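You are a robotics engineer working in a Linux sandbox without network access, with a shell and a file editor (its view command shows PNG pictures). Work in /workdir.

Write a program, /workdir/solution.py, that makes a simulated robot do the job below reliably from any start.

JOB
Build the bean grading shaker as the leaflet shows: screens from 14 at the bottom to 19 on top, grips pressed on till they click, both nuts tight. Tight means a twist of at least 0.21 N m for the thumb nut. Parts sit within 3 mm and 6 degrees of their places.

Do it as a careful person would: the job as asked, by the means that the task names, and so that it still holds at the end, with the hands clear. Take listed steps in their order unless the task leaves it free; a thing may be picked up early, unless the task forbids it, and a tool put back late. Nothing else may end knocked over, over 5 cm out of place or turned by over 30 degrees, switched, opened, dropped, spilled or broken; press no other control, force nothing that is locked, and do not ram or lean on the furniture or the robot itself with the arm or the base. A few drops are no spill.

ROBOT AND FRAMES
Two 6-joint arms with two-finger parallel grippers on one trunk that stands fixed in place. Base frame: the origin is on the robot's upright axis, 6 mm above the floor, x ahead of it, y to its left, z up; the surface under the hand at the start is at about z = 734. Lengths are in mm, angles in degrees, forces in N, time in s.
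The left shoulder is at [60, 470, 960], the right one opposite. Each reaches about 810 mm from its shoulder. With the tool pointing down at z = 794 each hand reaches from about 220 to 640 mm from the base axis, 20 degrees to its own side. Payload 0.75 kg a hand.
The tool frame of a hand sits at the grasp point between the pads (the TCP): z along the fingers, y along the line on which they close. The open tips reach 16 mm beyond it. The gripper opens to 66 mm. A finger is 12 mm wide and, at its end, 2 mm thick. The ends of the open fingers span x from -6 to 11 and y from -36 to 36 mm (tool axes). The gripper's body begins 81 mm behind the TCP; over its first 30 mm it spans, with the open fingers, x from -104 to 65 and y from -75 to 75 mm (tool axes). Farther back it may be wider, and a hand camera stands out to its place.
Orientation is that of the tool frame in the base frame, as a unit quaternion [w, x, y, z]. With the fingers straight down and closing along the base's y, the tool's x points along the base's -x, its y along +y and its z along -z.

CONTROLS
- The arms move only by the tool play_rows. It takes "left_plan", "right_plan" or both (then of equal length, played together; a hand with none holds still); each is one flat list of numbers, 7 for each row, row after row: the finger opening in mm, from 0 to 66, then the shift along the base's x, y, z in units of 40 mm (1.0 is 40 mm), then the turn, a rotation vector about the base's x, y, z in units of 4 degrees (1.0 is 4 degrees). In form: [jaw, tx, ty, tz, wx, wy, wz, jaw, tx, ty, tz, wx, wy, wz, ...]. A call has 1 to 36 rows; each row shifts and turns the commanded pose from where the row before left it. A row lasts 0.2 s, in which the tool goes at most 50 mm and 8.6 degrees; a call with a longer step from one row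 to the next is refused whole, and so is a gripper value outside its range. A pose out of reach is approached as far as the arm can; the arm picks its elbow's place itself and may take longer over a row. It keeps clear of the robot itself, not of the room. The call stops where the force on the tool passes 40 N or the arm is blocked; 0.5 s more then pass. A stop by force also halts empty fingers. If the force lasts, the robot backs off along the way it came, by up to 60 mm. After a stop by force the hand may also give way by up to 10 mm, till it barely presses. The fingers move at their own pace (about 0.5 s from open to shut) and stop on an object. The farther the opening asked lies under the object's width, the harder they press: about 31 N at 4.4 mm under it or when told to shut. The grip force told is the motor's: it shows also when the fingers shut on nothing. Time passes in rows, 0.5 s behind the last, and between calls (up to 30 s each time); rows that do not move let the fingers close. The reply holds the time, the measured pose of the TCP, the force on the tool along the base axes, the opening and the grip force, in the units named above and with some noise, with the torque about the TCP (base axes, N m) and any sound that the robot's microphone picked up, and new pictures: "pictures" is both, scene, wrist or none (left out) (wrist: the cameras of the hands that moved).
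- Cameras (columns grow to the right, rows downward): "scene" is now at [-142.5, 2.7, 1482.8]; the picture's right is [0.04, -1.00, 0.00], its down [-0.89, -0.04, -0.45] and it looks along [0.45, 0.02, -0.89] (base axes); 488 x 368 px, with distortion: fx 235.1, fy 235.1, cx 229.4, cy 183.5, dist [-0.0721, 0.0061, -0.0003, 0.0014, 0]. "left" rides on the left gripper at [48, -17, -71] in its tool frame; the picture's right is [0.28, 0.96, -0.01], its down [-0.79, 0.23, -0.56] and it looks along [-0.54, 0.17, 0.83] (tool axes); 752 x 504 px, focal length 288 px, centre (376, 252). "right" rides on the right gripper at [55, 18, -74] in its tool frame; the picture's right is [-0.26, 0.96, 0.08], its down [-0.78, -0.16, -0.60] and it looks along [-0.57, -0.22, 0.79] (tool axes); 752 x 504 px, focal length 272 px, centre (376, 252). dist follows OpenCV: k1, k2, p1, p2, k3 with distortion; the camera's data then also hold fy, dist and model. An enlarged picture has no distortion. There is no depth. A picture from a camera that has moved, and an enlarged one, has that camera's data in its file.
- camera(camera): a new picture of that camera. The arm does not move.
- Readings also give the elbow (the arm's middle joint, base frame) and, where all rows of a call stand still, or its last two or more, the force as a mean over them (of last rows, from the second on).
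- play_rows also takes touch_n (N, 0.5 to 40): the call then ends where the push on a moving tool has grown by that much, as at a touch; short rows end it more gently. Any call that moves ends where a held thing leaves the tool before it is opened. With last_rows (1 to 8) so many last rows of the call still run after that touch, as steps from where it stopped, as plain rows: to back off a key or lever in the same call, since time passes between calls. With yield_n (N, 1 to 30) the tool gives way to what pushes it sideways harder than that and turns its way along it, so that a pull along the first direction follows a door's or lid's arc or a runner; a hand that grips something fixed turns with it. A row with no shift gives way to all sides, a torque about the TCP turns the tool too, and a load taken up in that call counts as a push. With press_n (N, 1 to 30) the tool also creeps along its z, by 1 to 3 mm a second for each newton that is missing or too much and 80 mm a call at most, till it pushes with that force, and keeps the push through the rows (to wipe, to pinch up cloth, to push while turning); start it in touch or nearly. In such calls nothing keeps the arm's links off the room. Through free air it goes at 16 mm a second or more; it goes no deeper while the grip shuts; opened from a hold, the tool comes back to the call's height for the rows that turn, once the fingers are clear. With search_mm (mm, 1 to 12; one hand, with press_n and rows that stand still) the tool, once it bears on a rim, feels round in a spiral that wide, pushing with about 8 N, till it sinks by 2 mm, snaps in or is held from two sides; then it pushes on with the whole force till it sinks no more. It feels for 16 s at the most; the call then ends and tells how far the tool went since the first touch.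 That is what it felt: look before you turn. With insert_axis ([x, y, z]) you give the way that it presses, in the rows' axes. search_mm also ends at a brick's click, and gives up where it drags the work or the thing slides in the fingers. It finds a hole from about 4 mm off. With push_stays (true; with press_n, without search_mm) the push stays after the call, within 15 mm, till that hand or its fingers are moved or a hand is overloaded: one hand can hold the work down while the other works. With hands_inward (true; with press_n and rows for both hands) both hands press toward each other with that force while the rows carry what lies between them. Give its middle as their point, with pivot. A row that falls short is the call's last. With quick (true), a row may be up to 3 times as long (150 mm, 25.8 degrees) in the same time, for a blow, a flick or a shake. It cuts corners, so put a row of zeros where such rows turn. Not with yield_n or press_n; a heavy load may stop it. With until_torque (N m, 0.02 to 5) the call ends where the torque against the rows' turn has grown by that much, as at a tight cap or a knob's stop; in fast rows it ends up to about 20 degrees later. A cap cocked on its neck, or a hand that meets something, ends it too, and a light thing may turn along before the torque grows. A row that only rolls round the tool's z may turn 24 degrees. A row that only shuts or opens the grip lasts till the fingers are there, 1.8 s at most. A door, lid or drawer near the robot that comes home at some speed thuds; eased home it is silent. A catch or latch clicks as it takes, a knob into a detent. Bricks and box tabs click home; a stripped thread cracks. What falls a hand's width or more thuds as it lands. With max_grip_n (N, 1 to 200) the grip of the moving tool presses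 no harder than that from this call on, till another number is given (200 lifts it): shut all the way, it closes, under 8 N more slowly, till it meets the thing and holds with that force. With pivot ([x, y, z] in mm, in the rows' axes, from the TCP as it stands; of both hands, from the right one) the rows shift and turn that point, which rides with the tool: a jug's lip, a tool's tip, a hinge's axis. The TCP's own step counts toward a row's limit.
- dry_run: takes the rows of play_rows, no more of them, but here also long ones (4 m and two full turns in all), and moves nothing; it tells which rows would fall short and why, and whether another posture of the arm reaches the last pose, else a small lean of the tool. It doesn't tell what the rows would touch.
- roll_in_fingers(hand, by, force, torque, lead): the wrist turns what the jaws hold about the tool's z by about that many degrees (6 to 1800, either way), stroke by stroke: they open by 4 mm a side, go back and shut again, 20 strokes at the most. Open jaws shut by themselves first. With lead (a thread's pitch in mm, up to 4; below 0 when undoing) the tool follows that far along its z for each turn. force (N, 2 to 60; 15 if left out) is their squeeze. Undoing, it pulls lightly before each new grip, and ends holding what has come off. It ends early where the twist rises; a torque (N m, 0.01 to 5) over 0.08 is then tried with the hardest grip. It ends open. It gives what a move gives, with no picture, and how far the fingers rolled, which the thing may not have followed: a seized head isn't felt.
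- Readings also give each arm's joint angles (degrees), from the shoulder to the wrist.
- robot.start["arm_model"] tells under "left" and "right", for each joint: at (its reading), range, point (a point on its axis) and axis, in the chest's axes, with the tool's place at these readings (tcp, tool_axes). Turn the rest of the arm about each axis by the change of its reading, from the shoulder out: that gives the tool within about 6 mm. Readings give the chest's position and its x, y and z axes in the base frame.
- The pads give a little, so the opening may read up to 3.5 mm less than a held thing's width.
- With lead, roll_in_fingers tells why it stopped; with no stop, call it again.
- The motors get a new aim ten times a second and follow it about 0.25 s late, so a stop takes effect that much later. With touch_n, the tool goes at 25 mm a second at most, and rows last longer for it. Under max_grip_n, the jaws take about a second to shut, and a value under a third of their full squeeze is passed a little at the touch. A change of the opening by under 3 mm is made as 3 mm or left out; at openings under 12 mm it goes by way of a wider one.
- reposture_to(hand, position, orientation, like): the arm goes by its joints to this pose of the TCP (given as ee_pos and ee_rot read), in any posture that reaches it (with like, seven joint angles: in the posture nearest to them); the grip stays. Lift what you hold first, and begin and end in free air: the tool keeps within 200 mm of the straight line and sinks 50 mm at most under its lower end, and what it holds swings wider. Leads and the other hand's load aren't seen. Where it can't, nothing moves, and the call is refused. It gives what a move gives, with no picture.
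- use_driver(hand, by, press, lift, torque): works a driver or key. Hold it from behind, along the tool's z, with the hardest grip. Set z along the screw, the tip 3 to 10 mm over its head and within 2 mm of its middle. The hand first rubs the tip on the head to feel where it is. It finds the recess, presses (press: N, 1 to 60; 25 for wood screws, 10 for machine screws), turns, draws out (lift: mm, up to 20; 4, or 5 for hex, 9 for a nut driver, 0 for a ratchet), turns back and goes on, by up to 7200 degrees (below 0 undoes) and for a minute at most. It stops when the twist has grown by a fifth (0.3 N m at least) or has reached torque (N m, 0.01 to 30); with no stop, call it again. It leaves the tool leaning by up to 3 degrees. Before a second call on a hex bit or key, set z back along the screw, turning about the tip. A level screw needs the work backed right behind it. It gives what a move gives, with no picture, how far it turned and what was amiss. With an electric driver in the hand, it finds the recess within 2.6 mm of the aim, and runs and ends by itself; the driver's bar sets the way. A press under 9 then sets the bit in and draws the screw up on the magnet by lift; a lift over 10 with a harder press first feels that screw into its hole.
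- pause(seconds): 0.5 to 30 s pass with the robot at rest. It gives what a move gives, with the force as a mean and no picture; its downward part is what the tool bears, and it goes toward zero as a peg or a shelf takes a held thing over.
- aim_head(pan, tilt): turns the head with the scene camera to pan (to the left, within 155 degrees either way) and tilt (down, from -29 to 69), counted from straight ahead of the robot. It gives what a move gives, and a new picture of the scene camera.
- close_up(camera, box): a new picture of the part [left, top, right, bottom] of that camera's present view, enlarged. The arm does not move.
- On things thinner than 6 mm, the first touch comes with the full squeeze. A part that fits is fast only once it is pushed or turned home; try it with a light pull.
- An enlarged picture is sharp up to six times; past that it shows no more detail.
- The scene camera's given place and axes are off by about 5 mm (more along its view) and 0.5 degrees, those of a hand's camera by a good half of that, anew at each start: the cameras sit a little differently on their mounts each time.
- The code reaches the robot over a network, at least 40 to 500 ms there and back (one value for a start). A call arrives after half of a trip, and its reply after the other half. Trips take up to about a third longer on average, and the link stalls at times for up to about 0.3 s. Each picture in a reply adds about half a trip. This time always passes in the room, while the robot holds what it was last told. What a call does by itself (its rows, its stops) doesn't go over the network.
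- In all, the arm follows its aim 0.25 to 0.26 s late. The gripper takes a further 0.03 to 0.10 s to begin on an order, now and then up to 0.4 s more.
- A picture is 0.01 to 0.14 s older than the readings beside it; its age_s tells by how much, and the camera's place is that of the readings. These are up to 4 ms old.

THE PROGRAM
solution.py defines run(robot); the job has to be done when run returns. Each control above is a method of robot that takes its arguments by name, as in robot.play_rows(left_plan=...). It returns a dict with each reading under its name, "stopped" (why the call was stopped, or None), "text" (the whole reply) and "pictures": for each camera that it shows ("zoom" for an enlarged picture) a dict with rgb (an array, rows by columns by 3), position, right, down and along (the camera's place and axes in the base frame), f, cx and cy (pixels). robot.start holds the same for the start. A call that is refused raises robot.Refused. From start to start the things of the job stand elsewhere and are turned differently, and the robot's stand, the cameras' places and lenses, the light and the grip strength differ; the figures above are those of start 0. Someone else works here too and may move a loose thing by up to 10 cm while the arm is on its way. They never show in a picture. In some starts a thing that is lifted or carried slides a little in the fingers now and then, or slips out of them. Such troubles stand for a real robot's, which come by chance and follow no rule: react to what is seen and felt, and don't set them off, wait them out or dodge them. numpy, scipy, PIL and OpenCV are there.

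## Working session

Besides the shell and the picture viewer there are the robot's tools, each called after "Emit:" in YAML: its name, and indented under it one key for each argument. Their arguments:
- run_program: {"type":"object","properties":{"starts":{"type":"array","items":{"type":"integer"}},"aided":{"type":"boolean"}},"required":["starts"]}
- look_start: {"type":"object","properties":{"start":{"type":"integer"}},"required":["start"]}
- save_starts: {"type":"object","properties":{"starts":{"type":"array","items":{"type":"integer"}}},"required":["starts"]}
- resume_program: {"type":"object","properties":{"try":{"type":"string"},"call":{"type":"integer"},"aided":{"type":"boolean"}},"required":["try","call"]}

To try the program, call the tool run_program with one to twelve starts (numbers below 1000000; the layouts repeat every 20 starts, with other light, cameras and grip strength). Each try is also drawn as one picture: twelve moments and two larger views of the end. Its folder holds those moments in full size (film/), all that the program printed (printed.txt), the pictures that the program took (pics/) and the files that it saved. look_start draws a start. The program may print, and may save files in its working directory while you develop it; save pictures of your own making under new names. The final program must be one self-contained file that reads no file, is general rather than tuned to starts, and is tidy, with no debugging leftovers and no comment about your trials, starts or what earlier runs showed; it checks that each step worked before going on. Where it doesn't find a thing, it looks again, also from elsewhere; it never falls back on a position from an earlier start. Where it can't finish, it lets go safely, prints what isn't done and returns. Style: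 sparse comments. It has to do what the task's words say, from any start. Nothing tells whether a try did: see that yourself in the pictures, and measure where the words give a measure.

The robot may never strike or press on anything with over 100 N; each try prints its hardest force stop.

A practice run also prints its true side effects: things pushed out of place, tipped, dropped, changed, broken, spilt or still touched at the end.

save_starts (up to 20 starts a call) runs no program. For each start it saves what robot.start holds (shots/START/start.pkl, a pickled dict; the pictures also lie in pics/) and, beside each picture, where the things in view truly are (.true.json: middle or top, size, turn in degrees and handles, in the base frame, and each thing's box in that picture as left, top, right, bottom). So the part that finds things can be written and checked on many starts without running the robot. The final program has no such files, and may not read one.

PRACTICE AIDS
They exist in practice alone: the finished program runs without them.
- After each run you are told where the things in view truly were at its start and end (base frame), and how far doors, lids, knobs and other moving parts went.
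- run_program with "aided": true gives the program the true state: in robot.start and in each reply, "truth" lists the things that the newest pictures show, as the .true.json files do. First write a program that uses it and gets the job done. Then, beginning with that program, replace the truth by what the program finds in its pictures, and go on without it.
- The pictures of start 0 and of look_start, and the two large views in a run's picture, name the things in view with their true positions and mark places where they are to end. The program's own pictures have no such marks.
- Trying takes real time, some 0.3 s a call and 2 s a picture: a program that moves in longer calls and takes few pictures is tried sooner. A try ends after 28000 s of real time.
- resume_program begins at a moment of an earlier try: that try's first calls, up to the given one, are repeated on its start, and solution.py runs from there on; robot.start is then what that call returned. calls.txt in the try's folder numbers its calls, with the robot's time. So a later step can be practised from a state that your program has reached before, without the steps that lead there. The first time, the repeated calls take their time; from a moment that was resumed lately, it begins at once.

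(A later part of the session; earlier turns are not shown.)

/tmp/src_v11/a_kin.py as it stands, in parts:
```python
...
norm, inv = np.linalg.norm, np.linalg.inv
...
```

Emit:
run_program:
  starts: [93,103,81,82,84,92]

```text
start 93: the program ran to its end; ended at 1807 s after 1067 calls; force stops 0; side effects: none; picture: runs/045_start93/film.png
truly, at the start (base frame, mm): catch pan middle [316.0, 133.0, 763.0], turned -94.0 degrees; blue grading screen middle [503.0, 130.0, 763.0], turned -88.0 degrees; red grading screen middle [530.0, -398.0, 763.0], turned -176.0 degrees; yellow grading screen middle [640.0, 134.0, 763.0], turned 106.0 degrees; green grading screen middle [614.0, -130.0, 763.0], turned -58.0 degrees; black grading screen middle [403.0, 277.0, 763.0], turned -105.0 degrees; white grading screen middle [574.0, -253.0, 763.0], turned -67.0 degrees; shaker lid middle [379.0, -314.0, 761.0], turned -80.0 degrees; clamp bar middle [309.0, -98.0, 757.0], turned 97.0 degrees; rubber buffer middle [554.0, 343.0, 754.0], turned -18.0 degrees; rubber buffer middle [687.0, -315.0, 754.0], turned 119.0 degrees; thumb nut middle [638.0, 236.0, 754.0], turned -90.0 degrees; shaker grip middle [259.0, 237.0, 761.0], turned 175.0 degrees; thumb nut middle [609.0, -361.0, 754.0], turned -165.0 degrees; shaker grip middle [473.0, -255.0, 761.0], turned 176.0 degrees; wooden ribs middle [336.0, -83.0, 750.0], turned -84.0 degrees
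truly, at the end (base frame, mm): catch pan middle [440.0, -70.0, 782.0], turned -158.0 degrees; blue grading screen middle [440.0, -69.0, 809.0], turned 6.0 degrees; red grading screen middle [440.0, -70.0, 837.0], turned -121.0 degrees; yellow grading screen middle [440.0, -70.0, 864.0], turned 153.0 degrees; green grading screen middle [440.0, -70.0, 892.0], turned -90.0 degrees; black grading screen middle [440.0, -70.0, 919.0], turned 149.0 degrees; white grading screen middle [440.0, -70.0, 946.0], turned -128.0 degrees; shaker lid middle [439.0, -70.0, 972.0], turned -168.0 degrees; clamp bar middle [439.0, -71.0, 995.0], turned -80.0 degrees; rubber buffer middle [427.0, -4.0, 1010.0], turned -124.0 degrees; rubber buffer middle [451.0, -136.0, 1010.0], turned 101.0 degrees; thumb nut middle [427.0, -5.0, 1026.0], turned -120.0 degrees; shaker grip middle [421.0, 30.0, 788.0], turned 92.0 degrees; thumb nut middle [451.0, -136.0, 1026.0], turned 126.0 degrees; shaker grip middle [457.0, -170.0, 788.0], turned -71.0 degrees; stirring paddle middle [396.0, 449.0, 771.0], turned -40.0 degrees
The shaker is built.

start 103: the program ran to its end; ended at 2056 s after 1070 calls; force stops 0; side effects: none; picture: runs/045_start103/film.png
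truly, at the start (base frame, mm): catch pan middle [349.0, -172.0, 766.0], turned -68.0 degrees; blue grading screen middle [589.0, 189.0, 766.0], turned -113.0 degrees; red grading screen middle [386.0, -356.0, 766.0], turned 17.0 degrees; yellow grading screen middle [558.0, 55.0, 766.0], turned 79.0 degrees; green grading screen middle [577.0, -69.0, 766.0], turned -106.0 degrees; black grading screen middle [495.0, 324.0, 766.0], turned -72.0 degrees; white grading screen middle [493.0, -172.0, 766.0], turned -100.0 degrees; shaker lid middle [349.0, 233.0, 765.0], turned -83.0 degrees; clamp bar middle [315.0, 71.0, 763.0], turned -107.0 degrees; rubber buffer middle [603.0, 308.0, 757.0], turned 146.0 degrees; rubber buffer middle [567.0, -303.0, 757.0], turned -99.0 degrees; thumb nut middle [581.0, 385.0, 757.0], turned -14.0 degrees; shaker grip middle [457.0, 406.0, 764.0], turned 4.0 degrees; thumb nut middle [526.0, -304.0, 757.0], turned -90.0 degrees; shaker grip middle [280.0, -330.0, 764.0], turned -85.0 degrees; shaker base middle [424.0, 21.0, 892.0], turned -92.0 degrees
truly, at the end (base frame, mm): catch pan middle [426.0, 22.0, 785.0], turned -32.0 degrees; blue grading screen middle [426.0, 22.0, 813.0], turned -99.0 degrees; red grading screen middle [426.0, 22.0, 840.0], turned 120.0 degrees; yellow grading screen middle [426.0, 22.0, 868.0], turned 173.0 degrees; green grading screen middle [427.0, 22.0, 895.0], turned -152.0 degrees; black grading screen middle [427.0, 23.0, 923.0], turned -139.0 degrees; white grading screen middle [426.0, 23.0, 950.0], turned -174.0 degrees; shaker lid middle [426.0, 22.0, 976.0], turned 59.0 degrees; clamp bar middle [426.0, 22.0, 1000.0], turned -92.0 degrees; rubber buffer middle [428.0, 89.0, 1014.0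], turned 63.0 degrees; rubber buffer middle [423.0, -44.0, 1014.0], turned -53.0 degrees; thumb nut middle [428.0, 89.0, 1030.0], turned 7.0 degrees; shaker grip middle [430.0, 124.0, 791.0], turned 65.0 degrees; thumb nut middle [423.0, -45.0, 1030.0], turned 28.0 degrees; shaker grip middle [422.0, -80.0, 791.0], turned -85.0 degrees; stirring paddle middle [318.0, 476.0, 774.0], turned -92.0 degrees
The shaker is built.

start 81: the program ran to its end; ended at 2303 s after 1099 calls; force stops 0; side effects: none; picture: runs/045_start81/film.png
truly, at the start (base frame, mm): catch pan middle [358.0, -210.0, 747.0], turned -59.0 degrees; blue grading screen middle [548.0, 178.0, 747.0], turned -112.0 degrees; red grading screen middle [521.0, -380.0, 747.0], turned -34.0 degrees; yellow grading screen middle [598.0, 74.0, 747.0], turned -91.0 degrees; green grading screen middle [577.0, -87.0, 747.0], turned 79.0 degrees; black grading screen middle [427.0, 285.0, 747.0], turned -80.0 degrees; white grading screen middle [506.0, -251.0, 747.0], turned -117.0 degrees; shaker lid middle [310.0, 224.0, 745.0], turned -103.0 degrees; clamp bar middle [324.0, -58.0, 745.0], turned 98.0 degrees; rubber buffer middle [561.0, 361.0, 738.0], turned -115.0 degrees; rubber buffer middle [642.0, -202.0, 738.0], turned -4.0 degrees; thumb nut middle [468.0, 153.0, 738.0], turned -22.0 degrees; shaker grip middle [306.0, 340.0, 745.0], turned 112.0 degrees; thumb nut middle [648.0, -322.0, 738.0], turned 26.0 degrees; shaker grip middle [318.0, -370.0, 745.0], turned 30.0 degrees; wooden ribs middle [323.0, -40.0, 734.0], turned -80.0 degrees
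truly, at the end (base frame, mm): catch pan middle [434.0, -19.0, 765.0], turned 50.0 degrees; blue grading screen middle [435.0, -19.0, 791.0], turned -32.0 degrees; red grading screen middle [434.0, -19.0, 817.0], turned -14.0 degrees; yellow grading screen middle [434.0, -20.0, 843.0], turned -46.0 degrees; green grading screen middle [435.0, -20.0, 869.0], turned 131.0 degrees; black grading screen middle [435.0, -19.0, 895.0], turned -160.0 degrees; white grading screen middle [434.0, -19.0, 921.0], turned -167.0 degrees; shaker lid middle [435.0, -19.0, 945.0], turned 33.0 degrees; clamp bar middle [434.0, -20.0, 968.0], turned 97.0 degrees; rubber buffer middle [426.0, 44.0, 981.0], turned 127.0 degrees; rubber buffer middle [441.0, -82.0, 981.0], turned 19.0 degrees; thumb nut middle [426.0, 44.0, 996.0], turned 78.0 degrees; shaker grip middle [422.0, 77.0, 771.0], turned 68.0 degrees; thumb nut middle [441.0, -82.0, 996.0], turned 123.0 degrees; shaker grip middle [445.0, -115.0, 771.0], turned -56.0 degrees; sweeper brush middle [290.0, 495.0, 753.0], turned -92.0 degrees
The shaker is built.

start 82: the program ran to its end; ended at 1708 s after 1018 calls; force stops 0; side effects: none; picture: runs/045_start82/film.png
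truly, at the start (base frame, mm): catch pan middle [314.0, -234.0, 755.0], turned 11.0 degrees; blue grading screen middle [552.0, 238.0, 755.0], turned -78.0 degrees; red grading screen middle [484.0, -313.0, 755.0], turned -146.0 degrees; yellow grading screen middle [541.0, 123.0, 755.0], turned -100.0 degrees; green grading screen middle [581.0, -45.0, 755.0], turned -104.0 degrees; black grading screen middle [436.0, 368.0, 755.0], turned 32.0 degrees; white grading screen middle [481.0, -175.0, 755.0], turned -83.0 degrees; shaker lid middle [313.0, 283.0, 753.0], turned 66.0 degrees; clamp bar middle [279.0, 24.0, 752.0], turned -98.0 degrees; rubber buffer middle [599.0, 322.0, 745.0], turned 106.0 degrees; rubber buffer middle [578.0, -197.0, 745.0], turned 134.0 degrees; thumb nut middle [572.0, 403.0, 745.0], turned -104.0 degrees; shaker grip middle [299.0, 427.0, 752.0], turned 49.0 degrees; thumb nut middle [616.0, -297.0, 745.0], turned -162.0 degrees; shaker grip middle [328.0, -339.0, 752.0], turned 18.0 degrees; shaker base middle [402.0, 31.0, 880.0], turned -89.0 degrees
truly, at the end (base frame, mm): catch pan middle [405.0, 30.0, 773.0], turned 118.0 degrees; blue grading screen middle [404.0, 30.0, 801.0], turned -63.0 degrees; red grading screen middle [404.0, 30.0, 829.0], turned 138.0 degrees; yellow grading screen middle [403.0, 30.0, 856.0], turned 10.0 degrees; green grading screen middle [403.0, 31.0, 884.0], turned -124.0 degrees; black grading screen middle [402.0, 31.0, 911.0], turned 5.0 degrees; white grading screen middle [402.0, 32.0, 939.0], turned -178.0 degrees; shaker lid middle [403.0, 31.0, 964.0], turned -130.0 degrees; clamp bar middle [403.0, 31.0, 988.0], turned -89.0 degrees; rubber buffer middle [403.0, 97.0, 1003.0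], turned 14.0 degrees; rubber buffer middle [405.0, -36.0, 1003.0], turned -150.0 degrees; thumb nut middle [403.0, 97.0, 1018.0], turned -118.0 degrees; shaker grip middle [402.0, 133.0, 779.0], turned 45.0 degrees; thumb nut middle [405.0, -36.0, 1018.0], turned 21.0 degrees; shaker grip middle [406.0, -72.0, 779.0], turned -118.0 degrees; stirring paddle middle [279.0, 490.0, 765.0], turned -51.0 degrees
The shaker is built.

start 84: the program ran to its end; ended at 2415 s after 1324 calls; force stops 0; side effects: none; picture: runs/045_start84/film.png
truly, at the start (base frame, mm): catch pan middle [320.0, -316.0, 766.0], turned -71.0 degrees; blue grading screen middle [622.0, 79.0, 766.0], turned 150.0 degrees; red grading screen middle [459.0, -437.0, 766.0], turned -82.0 degrees; yellow grading screen middle [588.0, -76.0, 766.0], turned -100.0 degrees; green grading screen middle [579.0, -204.0, 766.0], turned -112.0 degrees; black grading screen middle [460.0, 226.0, 766.0], turned 81.0 degrees; white grading screen middle [521.0, -336.0, 766.0], turned -97.0 degrees; shaker lid middle [393.0, 76.0, 764.0], turned -87.0 degrees; clamp bar middle [345.0, -118.0, 763.0], turned 100.0 degrees; rubber buffer middle [563.0, 196.0, 756.0], turned -166.0 degrees; rubber buffer middle [554.0, -422.0, 756.0], turned 110.0 degrees; thumb nut middle [624.0, 196.0, 756.0], turned -92.0 degrees; shaker grip middle [339.0, 172.0, 763.0], turned 36.0 degrees; thumb nut middle [628.0, -412.0, 756.0], turned 46.0 degrees; shaker grip middle [323.0, -516.0, 763.0], turned -119.0 degrees; wooden ribs middle [328.0, -124.0, 752.0], turned -96.0 degrees
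truly, at the end (base frame, mm): catch pan middle [418.0, -126.0, 784.0], turned 28.0 degrees; blue grading screen middle [418.0, -127.0, 812.0], turned 159.0 degrees; red grading screen middle [418.0, -126.0, 840.0], turned -17.0 degrees; yellow grading screen middle [417.0, -127.0, 867.0], turned 155.0 degrees; green grading screen middle [416.0, -127.0, 895.0], turned 146.0 degrees; black grading screen middle [416.0, -126.0, 923.0], turned 29.0 degrees; white grading screen middle [416.0, -126.0, 951.0], turned -7.0 degrees; shaker lid middle [416.0, -126.0, 976.0], turned -135.0 degrees; clamp bar middle [417.0, -126.0, 1000.0], turned -99.0 degrees; rubber buffer middle [427.0, -60.0, 1015.0], turned -125.0 degrees; rubber buffer middle [407.0, -192.0, 1015.0], turned -143.0 degrees; thumb nut middle [427.0, -60.0, 1031.0], turned -31.0 degrees; shaker grip middle [433.0, -24.0, 790.0], turned 81.0 degrees; thumb nut middle [406.0, -193.0, 1031.0], turned 87.0 degrees; shaker grip middle [401.0, -228.0, 790.0], turned -89.0 degrees; stirring paddle middle [339.0, 489.0, 772.0], turned -68.0 degrees
The shaker is built.

start 92: the program ran to its end; ended at 2234 s after 1113 calls; force stops 0; side effects: none; picture: runs/045_start92/film.png
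truly, at the start (base frame, mm): catch pan middle [369.0, 100.0, 758.0], turned -73.0 degrees; blue grading screen middle [599.0, 156.0, 758.0], turned -78.0 degrees; red grading screen middle [580.0, -354.0, 758.0], turned -91.0 degrees; yellow grading screen middle [490.0, 118.0, 758.0], turned -68.0 degrees; green grading screen middle [649.0, -108.0, 758.0], turned -63.0 degrees; black grading screen middle [428.0, 242.0, 758.0], turned -50.0 degrees; white grading screen middle [651.0, -240.0, 758.0], turned -108.0 degrees; shaker lid middle [463.0, -298.0, 756.0], turned -84.0 degrees; clamp bar middle [386.0, -45.0, 755.0], turned 93.0 degrees; rubber buffer middle [591.0, -26.0, 748.0], turned -86.0 degrees; rubber buffer middle [537.0, -218.0, 748.0], turned 107.0 degrees; thumb nut middle [521.0, 345.0, 748.0], turned -8.0 degrees; shaker grip middle [308.0, 265.0, 755.0], turned 18.0 degrees; thumb nut middle [702.0, -403.0, 748.0], turned 4.0 degrees; shaker grip middle [507.0, -426.0, 755.0], turned -77.0 degrees; stirring paddle middle [369.0, 329.0, 768.0], turned -111.0 degrees
truly, at the end (base frame, mm): catch pan middle [442.0, 69.0, 776.0], turned -136.0 degrees; blue grading screen middle [441.0, 68.0, 802.0], turned -30.0 degrees; red grading screen middle [441.0, 69.0, 829.0], turned -72.0 degrees; yellow grading screen middle [440.0, 69.0, 855.0], turned 136.0 degrees; green grading screen middle [440.0, 70.0, 882.0], turned -136.0 degrees; black grading screen middle [441.0, 70.0, 908.0], turned -176.0 degrees; white grading screen middle [441.0, 70.0, 935.0], turned -130.0 degrees; shaker lid middle [441.0, 69.0, 959.0], turned 140.0 degrees; clamp bar middle [442.0, 70.0, 982.0], turned 91.0 degrees; rubber buffer middle [443.0, 6.0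, 996.0], turned -104.0 degrees; rubber buffer middle [440.0, 134.0, 996.0], turned 52.0 degrees; thumb nut middle [440.0, 134.0, 1011.0], turned -131.0 degrees; shaker grip middle [439.0, 168.0, 782.0], turned 72.0 degrees; thumb nut middle [443.0, 6.0, 1011.0], turned 59.0 degrees; shaker grip middle [444.0, -28.0, 782.0], turned -87.0 degrees; stirring paddle middle [361.0, 444.0, 768.0], turned -77.0 degrees
The shaker is built.
```

View /workdir/runs/045_start92/film.png

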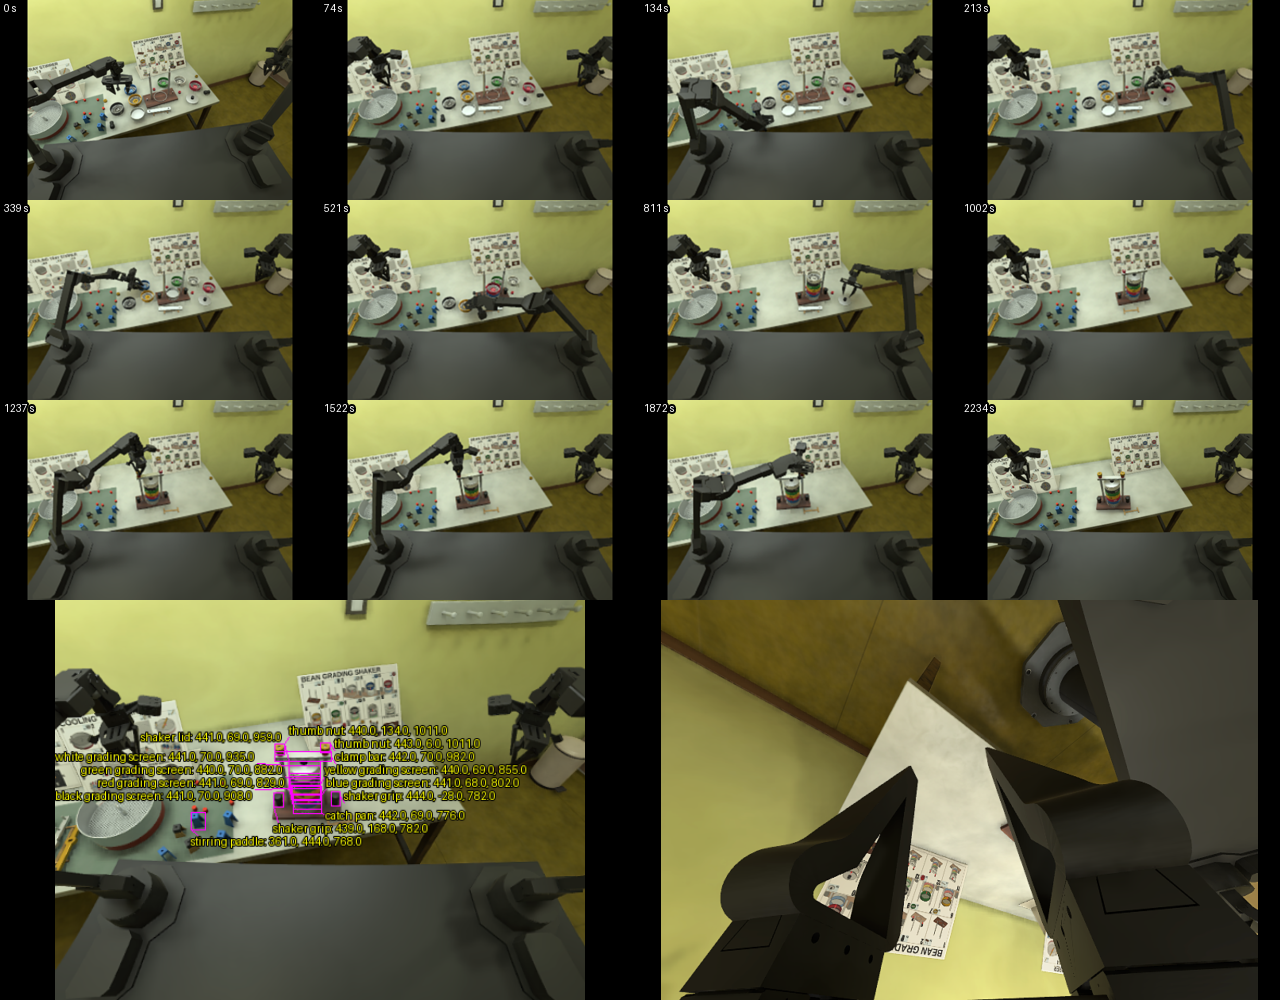

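```bash
cd /workdir && ls runs/045_start92 runs/045_start92/film && for d in runs/045_*; do echo $d; cat $d/printed.txt | head; awk '{print $2,$3}' $d/calls.txt | head -3; done; head -30 runs/045_start92/calls.txt
```

```text
runs/045_start92:
calls.txt
film
film.png
pics
printed.txt
solution.py

runs/045_start92/film:
00_0s.png
01_74s.png
02_134s.png
03_213s.png
04_339s.png
05_521s.png
06_811s.png
07_1002s.png
08_1237s.png
09_1522s.png
10_1872s.png
11_2234s.png
runs/045_start103
The shaker is built.
0.9 s
5.8 s
6.8 s
runs/045_start81
The shaker is built.
1.0 s
6.0 s
7.1 s
runs/045_start82
The shaker is built.
0.8 s
5.4 s
6.2 s
runs/045_start84
The shaker is built.
0.9 s
6.7 s
7.6 s
runs/045_start92
The shaker is built.
0.9 s
6.2 s
7.3 s
runs/045_start93
The shaker is built.
0.8 s
5.4 s
6.2 s
1 0.9 s reposture_to
2 6.2 s play_rows
3 7.3 s reposture_to
4 12.6 s play_rows
5 14.1 s aim_head
6 14.7 s close_up
7 15.3 s close_up
8 15.8 s close_up
9 16.4 s close_up
10 17.0 s close_up
11 17.6 s close_up
12 42.8 s camera
13 47.1 s play_rows
14 47.5 s camera
15 52.6 s play_rows
16 53.0 s camera
17 56.2 s play_rows
18 56.6 s camera
19 61.3 s play_rows
20 61.7 s camera
21 68.1 s play_rows
22 68.5 s camera
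23 73.9 s play_rows
24 74.3 s camera
25 78.4 s play_rows
26 78.8 s camera
27 84.2 s play_rows
28 84.6 s camera
29 87.7 s play_rows
30 88.1 s camera
```

Emit:
run_program:
  starts: [87,88,90,91,95,99]

```text
start 87: the program ran to its end; ended at 1969 s after 1038 calls; force stops 0; side effects: none; picture: runs/046_start87/film.png
truly, at the start (base frame, mm): catch pan middle [288.0, -174.0, 749.0], turned -90.0 degrees; blue grading screen middle [497.0, 228.0, 749.0], turned -119.0 degrees; red grading screen middle [454.0, -285.0, 749.0], turned -100.0 degrees; yellow grading screen middle [690.0, 180.0, 749.0], turned 173.0 degrees; green grading screen middle [554.0, 19.0, 749.0], turned -87.0 degrees; black grading screen middle [535.0, 341.0, 749.0], turned -106.0 degrees; white grading screen middle [553.0, -193.0, 749.0], turned -104.0 degrees; shaker lid middle [355.0, 267.0, 747.0], turned -81.0 degrees; clamp bar middle [308.0, 62.0, 745.0], turned -95.0 degrees; rubber buffer middle [617.0, 391.0, 739.0], turned 98.0 degrees; rubber buffer middle [438.0, -133.0, 739.0], turned -173.0 degrees; thumb nut middle [627.0, 321.0, 739.0], turned 121.0 degrees; shaker grip middle [429.0, 351.0, 746.0], turned -163.0 degrees; thumb nut middle [563.0, -306.0, 739.0], turned 128.0 degrees; shaker grip middle [302.0, -294.0, 746.0], turned 3.0 degrees; shaker base middle [423.0, 39.0, 875.0], turned -97.0 degrees
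truly, at the end (base frame, mm): catch pan middle [439.0, 26.0, 768.0], turned -28.0 degrees; blue grading screen middle [438.0, 27.0, 795.0], turned -170.0 degrees; red grading screen middle [438.0, 28.0, 823.0], turned -55.0 degrees; yellow grading screen middle [439.0, 28.0, 851.0], turned -175.0 degrees; green grading screen middle [440.0, 27.0, 878.0], turned -9.0 degrees; black grading screen middle [439.0, 27.0, 906.0], turned -146.0 degrees; white grading screen middle [438.0, 27.0, 934.0], turned -171.0 degrees; shaker lid middle [439.0, 27.0, 959.0], turned 62.0 degrees; clamp bar middle [438.0, 26.0, 983.0], turned -106.0 degrees; rubber buffer middle [458.0, 91.0, 998.0], turned 10.0 degrees; rubber buffer middle [419.0, -38.0, 998.0], turned 113.0 degrees; thumb nut middle [457.0, 91.0, 1014.0], turned -114.0 degrees; shaker grip middle [467.0, 125.0, 774.0], turned 85.0 degrees; thumb nut middle [419.0, -38.0, 1014.0], turned -54.0 degrees; shaker grip middle [409.0, -72.0, 774.0], turned -49.0 degrees; stirring paddle middle [365.0, 505.0, 755.0], turned -102.0 degrees
The shaker is built.

start 88: the program ran to its end; ended at 1888 s after 1157 calls; force stops 0; side effects: none; picture: runs/046_start88/film.png
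truly, at the start (base frame, mm): catch pan middle [325.0, -93.0, 752.0], turned -21.0 degrees; blue grading screen middle [563.0, 214.0, 752.0], turned -66.0 degrees; red grading screen middle [362.0, -238.0, 752.0], turned -89.0 degrees; yellow grading screen middle [687.0, 195.0, 752.0], turned -7.0 degrees; green grading screen middle [616.0, -55.0, 752.0], turned -125.0 degrees; black grading screen middle [528.0, 343.0, 752.0], turned 92.0 degrees; white grading screen middle [497.0, -214.0, 752.0], turned -100.0 degrees; shaker lid middle [351.0, 222.0, 750.0], turned -133.0 degrees; clamp bar middle [330.0, 93.0, 749.0], turned 85.0 degrees; rubber buffer middle [379.0, 89.0, 742.0], turned -21.0 degrees; rubber buffer middle [564.0, -345.0, 742.0], turned 90.0 degrees; thumb nut middle [689.0, 292.0, 742.0], turned 76.0 degrees; shaker grip middle [418.0, 351.0, 749.0], turned 25.0 degrees; thumb nut middle [514.0, -327.0, 742.0], turned -10.0 degrees; shaker grip middle [414.0, -347.0, 749.0], turned 18.0 degrees; shaker base middle [465.0, 11.0, 871.0], turned -97.0 degrees
truly, at the end (base frame, mm): catch pan middle [473.0, 8.0, 770.0], turned 8.0 degrees; blue grading screen middle [472.0, 8.0, 796.0], turned -83.0 degrees; red grading screen middle [472.0, 8.0, 822.0], turned -28.0 degrees; yellow grading screen middle [472.0, 8.0, 848.0], turned 0.0 degrees; green grading screen middle [473.0, 7.0, 875.0], turned 172.0 degrees; black grading screen middle [474.0, 7.0, 901.0], turned 16.0 degrees; white grading screen middle [473.0, 8.0, 927.0], turned -177.0 degrees; shaker lid middle [473.0, 7.0, 951.0], turned 20.0 degrees; clamp bar middle [473.0, 7.0, 974.0], turned 79.0 degrees; rubber buffer middle [485.0, 70.0, 988.0], turned -114.0 degrees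; rubber buffer middle [461.0, -55.0, 988.0], turned 60.0 degrees; thumb nut middle [485.0, 70.0, 1003.0], turned 66.0 degrees; shaker grip middle [492.0, 103.0, 775.0], turned 80.0 degrees; thumb nut middle [461.0, -55.0, 1003.0], turned -28.0 degrees; shaker grip middle [454.0, -88.0, 775.0], turned -133.0 degrees; stirring paddle middle [428.0, 427.0, 761.0], turned -116.0 degrees
The shaker is built.

start 90: the program ran to its end; ended at 2193 s after 1164 calls; force stops 0; side effects: none; picture: runs/046_start90/film.png
truly, at the start (base frame, mm): catch pan middle [330.0, -154.0, 756.0], turned -89.0 degrees; blue grading screen middle [479.0, 215.0, 756.0], turned -89.0 degrees; red grading screen middle [356.0, -294.0, 756.0], turned -179.0 degrees; yellow grading screen middle [574.0, 92.0, 756.0], turned -105.0 degrees; green grading screen middle [612.0, -40.0, 756.0], turned 101.0 degrees; black grading screen middle [443.0, 363.0, 756.0], turned 78.0 degrees; white grading screen middle [438.0, -168.0, 756.0], turned -105.0 degrees; shaker lid middle [349.0, 227.0, 754.0], turned -101.0 degrees; clamp bar middle [323.0, -1.0, 753.0], turned 69.0 degrees; rubber buffer middle [683.0, 209.0, 747.0], turned 70.0 degrees; rubber buffer middle [527.0, -98.0, 747.0], turned -169.0 degrees; thumb nut middle [696.0, 418.0, 747.0], turned -103.0 degrees; shaker grip middle [363.0, 443.0, 753.0], turned 63.0 degrees; thumb nut middle [538.0, -275.0, 747.0], turned -125.0 degrees; shaker grip middle [283.0, -267.0, 753.0], turned -106.0 degrees; shaker base middle [431.0, 38.0, 874.0], turned -98.0 degrees
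truly, at the end (base frame, mm): catch pan middle [464.0, 7.0, 774.0], turned -71.0 degrees; blue grading screen middle [464.0, 7.0, 800.0], turned 13.0 degrees; red grading screen middle [463.0, 7.0, 826.0], turned -123.0 degrees; yellow grading screen middle [463.0, 8.0, 852.0], turned -88.0 degrees; green grading screen middle [463.0, 8.0, 878.0], turned 28.0 degrees; black grading screen middle [462.0, 8.0, 904.0], turned -56.0 degrees; white grading screen middle [462.0, 8.0, 930.0], turned 114.0 degrees; shaker lid middle [462.0, 8.0, 954.0], turned 31.0 degrees; clamp bar middle [463.0, 6.0, 976.0], turned -122.0 degrees; rubber buffer middle [498.0, 60.0, 990.0], turned -54.0 degrees; rubber buffer middle [429.0, -46.0, 990.0], turned 133.0 degrees; thumb nut middle [497.0, 60.0, 1005.0], turned 25.0 degrees; shaker grip middle [515.0, 88.0, 779.0], turned 35.0 degrees; thumb nut middle [430.0, -47.0, 1005.0], turned 42.0 degrees; shaker grip middle [412.0, -75.0, 779.0], turned -103.0 degrees; stirring paddle middle [356.0, 511.0, 767.0], turned -83.0 degrees
The shaker is built.

start 91: the program ran to its end; ended at 1852 s after 1119 calls; force stops 0; side effects: none; picture: runs/046_start91/film.png
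truly, at the start (base frame, mm): catch pan middle [346.0, 75.0, 753.0], turned -79.0 degrees; blue grading screen middle [585.0, 102.0, 753.0], turned -92.0 degrees; red grading screen middle [449.0, -451.0, 753.0], turned -75.0 degrees; yellow grading screen middle [589.0, -51.0, 753.0], turned -82.0 degrees; green grading screen middle [597.0, -200.0, 753.0], turned -64.0 degrees; black grading screen middle [413.0, 231.0, 753.0], turned -123.0 degrees; white grading screen middle [506.0, -334.0, 753.0], turned -112.0 degrees; shaker lid middle [356.0, -331.0, 751.0], turned -54.0 degrees; clamp bar middle [326.0, -149.0, 749.0], turned -122.0 degrees; rubber buffer middle [721.0, 226.0, 744.0], turned 14.0 degrees; rubber buffer middle [592.0, -497.0, 744.0], turned -153.0 degrees; thumb nut middle [580.0, 281.0, 744.0], turned -67.0 degrees; shaker grip middle [316.0, 236.0, 751.0], turned 20.0 degrees; thumb nut middle [598.0, -339.0, 744.0], turned 126.0 degrees; shaker grip middle [294.0, -395.0, 751.0], turned 20.0 degrees; shaker base middle [430.0, -138.0, 872.0], turned -97.0 degrees
truly, at the end (base frame, mm): catch pan middle [424.0, -135.0, 771.0], turned -117.0 degrees; blue grading screen middle [425.0, -134.0, 797.0], turned -97.0 degrees; red grading screen middle [424.0, -134.0, 823.0], turned 10.0 degrees; yellow grading screen middle [424.0, -134.0, 849.0], turned -174.0 degrees; green grading screen middle [424.0, -134.0, 875.0], turned -128.0 degrees; black grading screen middle [423.0, -135.0, 901.0], turned 80.0 degrees; white grading screen middle [423.0, -134.0, 927.0], turned -37.0 degrees; shaker lid middle [423.0, -134.0, 951.0], turned 169.0 degrees; clamp bar middle [423.0, -134.0, 974.0], turned -96.0 degrees; rubber buffer middle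 [430.0, -71.0, 988.0], turned -34.0 degrees; rubber buffer middle [418.0, -198.0, 988.0], turned 152.0 degrees; thumb nut middle [430.0, -72.0, 1003.0], turned 65.0 degrees; shaker grip middle [433.0, -38.0, 776.0], turned 85.0 degrees; thumb nut middle [417.0, -198.0, 1003.0], turned 15.0 degrees; shaker grip middle [414.0, -231.0, 776.0], turned -50.0 degrees; stirring paddle middle [322.0, 498.0, 761.0], turned -86.0 degrees
The shaker is built.

start 95: the program ran to its end; ended at 1937 s after 1104 calls; force stops 0; side effects: none; picture: runs/046_start95/film.png
truly, at the start (base frame, mm): catch pan middle [334.0, -160.0, 757.0], turned -86.0 degrees; blue grading screen middle [437.0, 296.0, 757.0], turned -87.0 degrees; red grading screen middle [451.0, -222.0, 757.0], turned -98.0 degrees; yellow grading screen middle [586.0, 143.0, 757.0], turned -107.0 degrees; green grading screen middle [607.0, 13.0, 757.0], turned -93.0 degrees; black grading screen middle [419.0, 452.0, 757.0], turned -99.0 degrees; white grading screen middle [558.0, -115.0, 757.0], turned -115.0 degrees; shaker lid middle [317.0, 262.0, 755.0], turned -108.0 degrees; clamp bar middle [322.0, 30.0, 755.0], turned 101.0 degrees; rubber buffer middle [562.0, 328.0, 748.0], turned 155.0 degrees; rubber buffer middle [543.0, -193.0, 748.0], turned 131.0 degrees; thumb nut middle [538.0, 405.0, 748.0], turned 74.0 degrees; shaker grip middle [308.0, 416.0, 755.0], turned -179.0 degrees; thumb nut middle [418.0, -73.0, 748.0], turned 77.0 degrees; shaker grip middle [346.0, -243.0, 755.0], turned -159.0 degrees; wooden ribs middle [311.0, 46.0, 744.0], turned -86.0 degrees
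truly, at the end (base frame, mm): catch pan middle [420.0, 79.0, 775.0], turned -22.0 degrees; blue grading screen middle [420.0, 80.0, 802.0], turned 134.0 degrees; red grading screen middle [419.0, 79.0, 828.0], turned -161.0 degrees; yellow grading screen middle [419.0, 80.0, 855.0], turned -57.0 degrees; green grading screen middle [418.0, 79.0, 881.0], turned -129.0 degrees; black grading screen middle [418.0, 79.0, 908.0], turned 162.0 degrees; white grading screen middle [418.0, 79.0, 934.0], turned -173.0 degrees; shaker lid middle [418.0, 79.0, 959.0], turned 40.0 degrees; clamp bar middle [418.0, 80.0, 982.0], turned 89.0 degrees; rubber buffer middle [420.0, 145.0, 996.0], turned 66.0 degrees; rubber buffer middle [418.0, 16.0, 996.0], turned 94.0 degrees; thumb nut middle [420.0, 144.0, 1011.0], turned -17.0 degrees; shaker grip middle [420.0, 178.0, 781.0], turned 134.0 degrees; thumb nut middle [418.0, 15.0, 1011.0], turned 68.0 degrees; shaker grip middle [418.0, -19.0, 781.0], turned -78.0 degrees; stirring paddle middle [296.0, 509.0, 768.0], turned -26.0 degrees
The shaker is built.

start 99: the program ran to its end; ended at 2149 s after 1268 calls; force stops 0; side effects: none; picture: runs/046_start99/film.png
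truly, at the start (base frame, mm): catch pan middle [312.0, -286.0, 755.0], turned 91.0 degrees; blue grading screen middle [513.0, 146.0, 755.0], turned -97.0 degrees; red grading screen middle [511.0, -365.0, 755.0], turned -87.0 degrees; yellow grading screen middle [618.0, 41.0, 755.0], turned -100.0 degrees; green grading screen middle [596.0, -144.0, 755.0], turned -106.0 degrees; black grading screen middle [584.0, 276.0, 755.0], turned -101.0 degrees; white grading screen middle [551.0, -261.0, 755.0], turned -104.0 degrees; shaker lid middle [408.0, 238.0, 753.0], turned 2.0 degrees; clamp bar middle [370.0, 13.0, 753.0], turned 83.0 degrees; rubber buffer middle [565.0, -77.0, 746.0], turned -154.0 degrees; rubber buffer middle [370.0, -417.0, 746.0], turned -61.0 degrees; thumb nut middle [617.0, 146.0, 746.0], turned 46.0 degrees; shaker grip middle [464.0, 358.0, 753.0], turned -111.0 degrees; thumb nut middle [641.0, -286.0, 746.0], turned 116.0 degrees; shaker grip middle [422.0, -355.0, 753.0], turned 15.0 degrees; wooden ribs middle [352.0, -2.0, 743.0], turned -96.0 degrees
truly, at the end (base frame, mm): catch pan middle [470.0, -47.0, 773.0], turned -132.0 degrees; blue grading screen middle [470.0, -46.0, 799.0], turned -53.0 degrees; red grading screen middle [470.0, -46.0, 825.0], turned -69.0 degrees; yellow grading screen middle [470.0, -45.0, 851.0], turned -64.0 degrees; green grading screen middle [470.0, -46.0, 877.0], turned -171.0 degrees; black grading screen middle [469.0, -46.0, 903.0], turned -166.0 degrees; white grading screen middle [468.0, -45.0, 929.0], turned -165.0 degrees; shaker lid middle [468.0, -46.0, 953.0], turned -61.0 degrees; clamp bar middle [469.0, -45.0, 976.0], turned 81.0 degrees; rubber buffer middle [479.0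, 17.0, 990.0], turned 156.0 degrees; rubber buffer middle [460.0, -109.0, 990.0], turned -113.0 degrees; thumb nut middle [479.0, 16.0, 1005.0], turned 45.0 degrees; shaker grip middle [484.0, 50.0, 779.0], turned 75.0 degrees; thumb nut middle [460.0, -109.0, 1005.0], turned 175.0 degrees; shaker grip middle [456.0, -142.0, 779.0], turned -68.0 degrees; sweeper brush middle [388.0, 500.0, 758.0], turned -99.0 degrees
The shaker is built.
```

```bash
cd /workdir && grep -n "def " src/h_job.py && for d in runs/045_* runs/046_*; do echo $d $(awk '{c[$4]++} END {for (k in c) printf "%s=%d ", k, c[k]}' $d/calls.txt); done
```

```text
12:    def park(self, but=None):
20:    def reach(self, arm, T, jaw):
25:    def survey(self):
55:    def loose(self, seat):
72:    def grasp(self, arm, part, G):
93:    def level(self, arm):
102:    def lift(self, arm):
106:    def pick(self, arm, part, G):
113:    def check_hold(self, arm, spans=(), learn=True):
122:    def let_go(self, arm, way):
128:    def lay_down(self, arm, T):
146:    def watch(self, arm, seat):
159:    def centre(self, arm, seat):
167:    def insert(self, arm, part, seat):
172:        def goal(shift, turn=0):
214:    def press(self, grip, seat):
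233:    def clicked(self):
236:    def screw(self, nut, seat):
243:        def at(yaw, up=0.0):
273:    def nudge(self, lid, seat):
292:    def straighten(self):
306:    def misplaced(self):
312:    def lay_aside(self, part, arm, G, T):
317:    def tow(self, arm, seat, G, shift):
330:    def topple(self, bar):
332:        def way(side, G):
348:    def make_room(self, part, seat):
360:    def bring(self, part, seat, attempt):
375:    def withdraw(self):
394:    def sits(self, part, seat):
410:    def judge(self, part, seat):
422:    def mount(self, seat):
452:    def get_clear(self):
461:def run(robot):
runs/045_start103 camera=164 reposture_to=2 aim_head=1 close_up=196 play_rows=707
runs/045_start81 camera=169 reposture_to=2 aim_head=1 close_up=203 play_rows=724
runs/045_start82 camera=153 reposture_to=2 aim_head=1 close_up=180 play_rows=682
runs/045_start84 camera=199 reposture_to=2 aim_head=1 close_up=237 play_rows=885
runs/045_start92 camera=165 reposture_to=2 aim_head=1 close_up=188 play_rows=757
runs/045_start93 camera=159 reposture_to=2 aim_head=1 close_up=183 play_rows=722
runs/046_start87 camera=151 reposture_to=2 aim_head=1 close_up=185 play_rows=699
runs/046_start88 camera=178 reposture_to=2 aim_head=1 close_up=199 play_rows=777
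runs/046_start90 camera=170 reposture_to=4 aim_head=1 close_up=195 play_rows=794
runs/046_start91 camera=173 reposture_to=2 aim_head=1 close_up=197 play_rows=746
runs/046_start95 camera=155 reposture_to=2 aim_head=1 close_up=187 play_rows=759
runs/046_start99 camera=194 reposture_to=2 aim_head=1 close_up=237 play_rows=834
```

```bash
cd /workdir && cat > exp/final_check.py <<'E'
import numpy as np
R={
93:([(440,-70),(440,-69),(440,-70),(440,-70),(440,-70),(440,-70),(440,-70),(439,-70),(439,-71)],[(427,-5),(421,30),(451,-136),(457,-170)]),
103:([(426,22),(426,22),(426,22),(426,22),(427,22),(427,23),(426,23),(426,22),(426,22)],[(428,89),(430,124),(423,-45),(422,-80)]),
81:([(434,-19),(435,-19),(434,-19),(434,-20),(435,-20),(435,-19),(434,-19),(435,-19),(434,-20)],[(426,44),(422,77),(441,-82),(445,-115)]),
82:([(405,30),(404,30),(404,30),(403,30),(403,31),(402,31),(402,32),(403,31),(403,31)],[(403,97),(402,133),(405,-36),(406,-72)]),
84:([(418,-126),(418,-127),(418,-126),(417,-127),(416,-127),(416,-126),(416,-126),(416,-126),(417,-126)],[(427,-60),(433,-24),(406,-193),(401,-228)]),
92:([(442,69),(441,68),(441,69),(440,69),(440,70),(441,70),(441,70),(441,69),(442,70)],[(440,134),(439,168),(443,6),(444,-28)]),
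87:([(439,26),(438,27),(438,28),(439,28),(440,27),(439,27),(438,27),(439,27),(438,26)],[(457,91),(467,125),(419,-38),(409,-72)]),
88:([(473,8),(472,8),(472,8),(472,8),(473,7),(474,7),(473,8),(473,7),(473,7)],[(485,70),(492,103),(461,-55),(454,-88)]),
90:([(464,7),(464,7),(463,7),(463,8),(463,8),(462,8),(462,8),(462,8),(463,6)],[(497,60),(515,88),(430,-47),(412,-75)]),
91:([(424,-135),(425,-134),(424,-134),(424,-134),(424,-134),(423,-135),(423,-134),(423,-134),(423,-134)],[(430,-72),(433,-38),(417,-198),(414,-231)]),
95:([(420,79),(420,80),(419,79),(419,80),(418,79),(418,79),(418,79),(418,79),(418,80)],[(420,144),(420,178),(418,15),(418,-19)]),
99:([(470,-47),(470,-46),(470,-46),(470,-45),(470,-46),(469,-46),(468,-45),(468,-46),(469,-45)],[(479,16),(484,50),(460,-109),(456,-142)]),
}
for k,(s,a) in R.items():
    c=np.mean(a,0); print(k,np.round(np.linalg.norm(np.array(s)-c,axis=1),1))
E
python3 exp/final_check.py
```

```text
93 [1.  1.6 1.  1.  1.  1.  1.  0.2 0.8]
103 [0.2 0.2 0.2 0.2 1.2 1.6 1.  0.2 0.2]
81 [0.5 1.5 0.5 1.1 1.8 1.5 0.5 1.5 1.1]
82 [1.1 0.5 0.5 1.1 1.1 2.1 2.5 1.1 1.1]
84 [1.3 1.5 1.3 0.8 1.1 0.8 0.8 0.8 0.4]
92 [1.1 2.1 1.1 1.8 1.5 0.5 0.5 1.1 0.5]
87 [1.1 0.5 1.5 1.8 2.1 1.1 0.5 1.1 0.5]
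88 [0.5 1.1 1.1 1.1 0.5 1.1 0.5 0.5 0.5]
90 [0.7 0.7 0.7 1.6 1.6 2.1 2.1 2.1 0.7]
91 [0.6 1.7 0.9 0.9 0.9 0.6 0.9 0.9 0.9]
95 [1.1 1.1 0.5 0.5 1.1 1.1 1.1 1.1 1.1]
99 [0.8 0.4 0.4 1.3 0.4 0.8 2.2 1.8 1.5]
```

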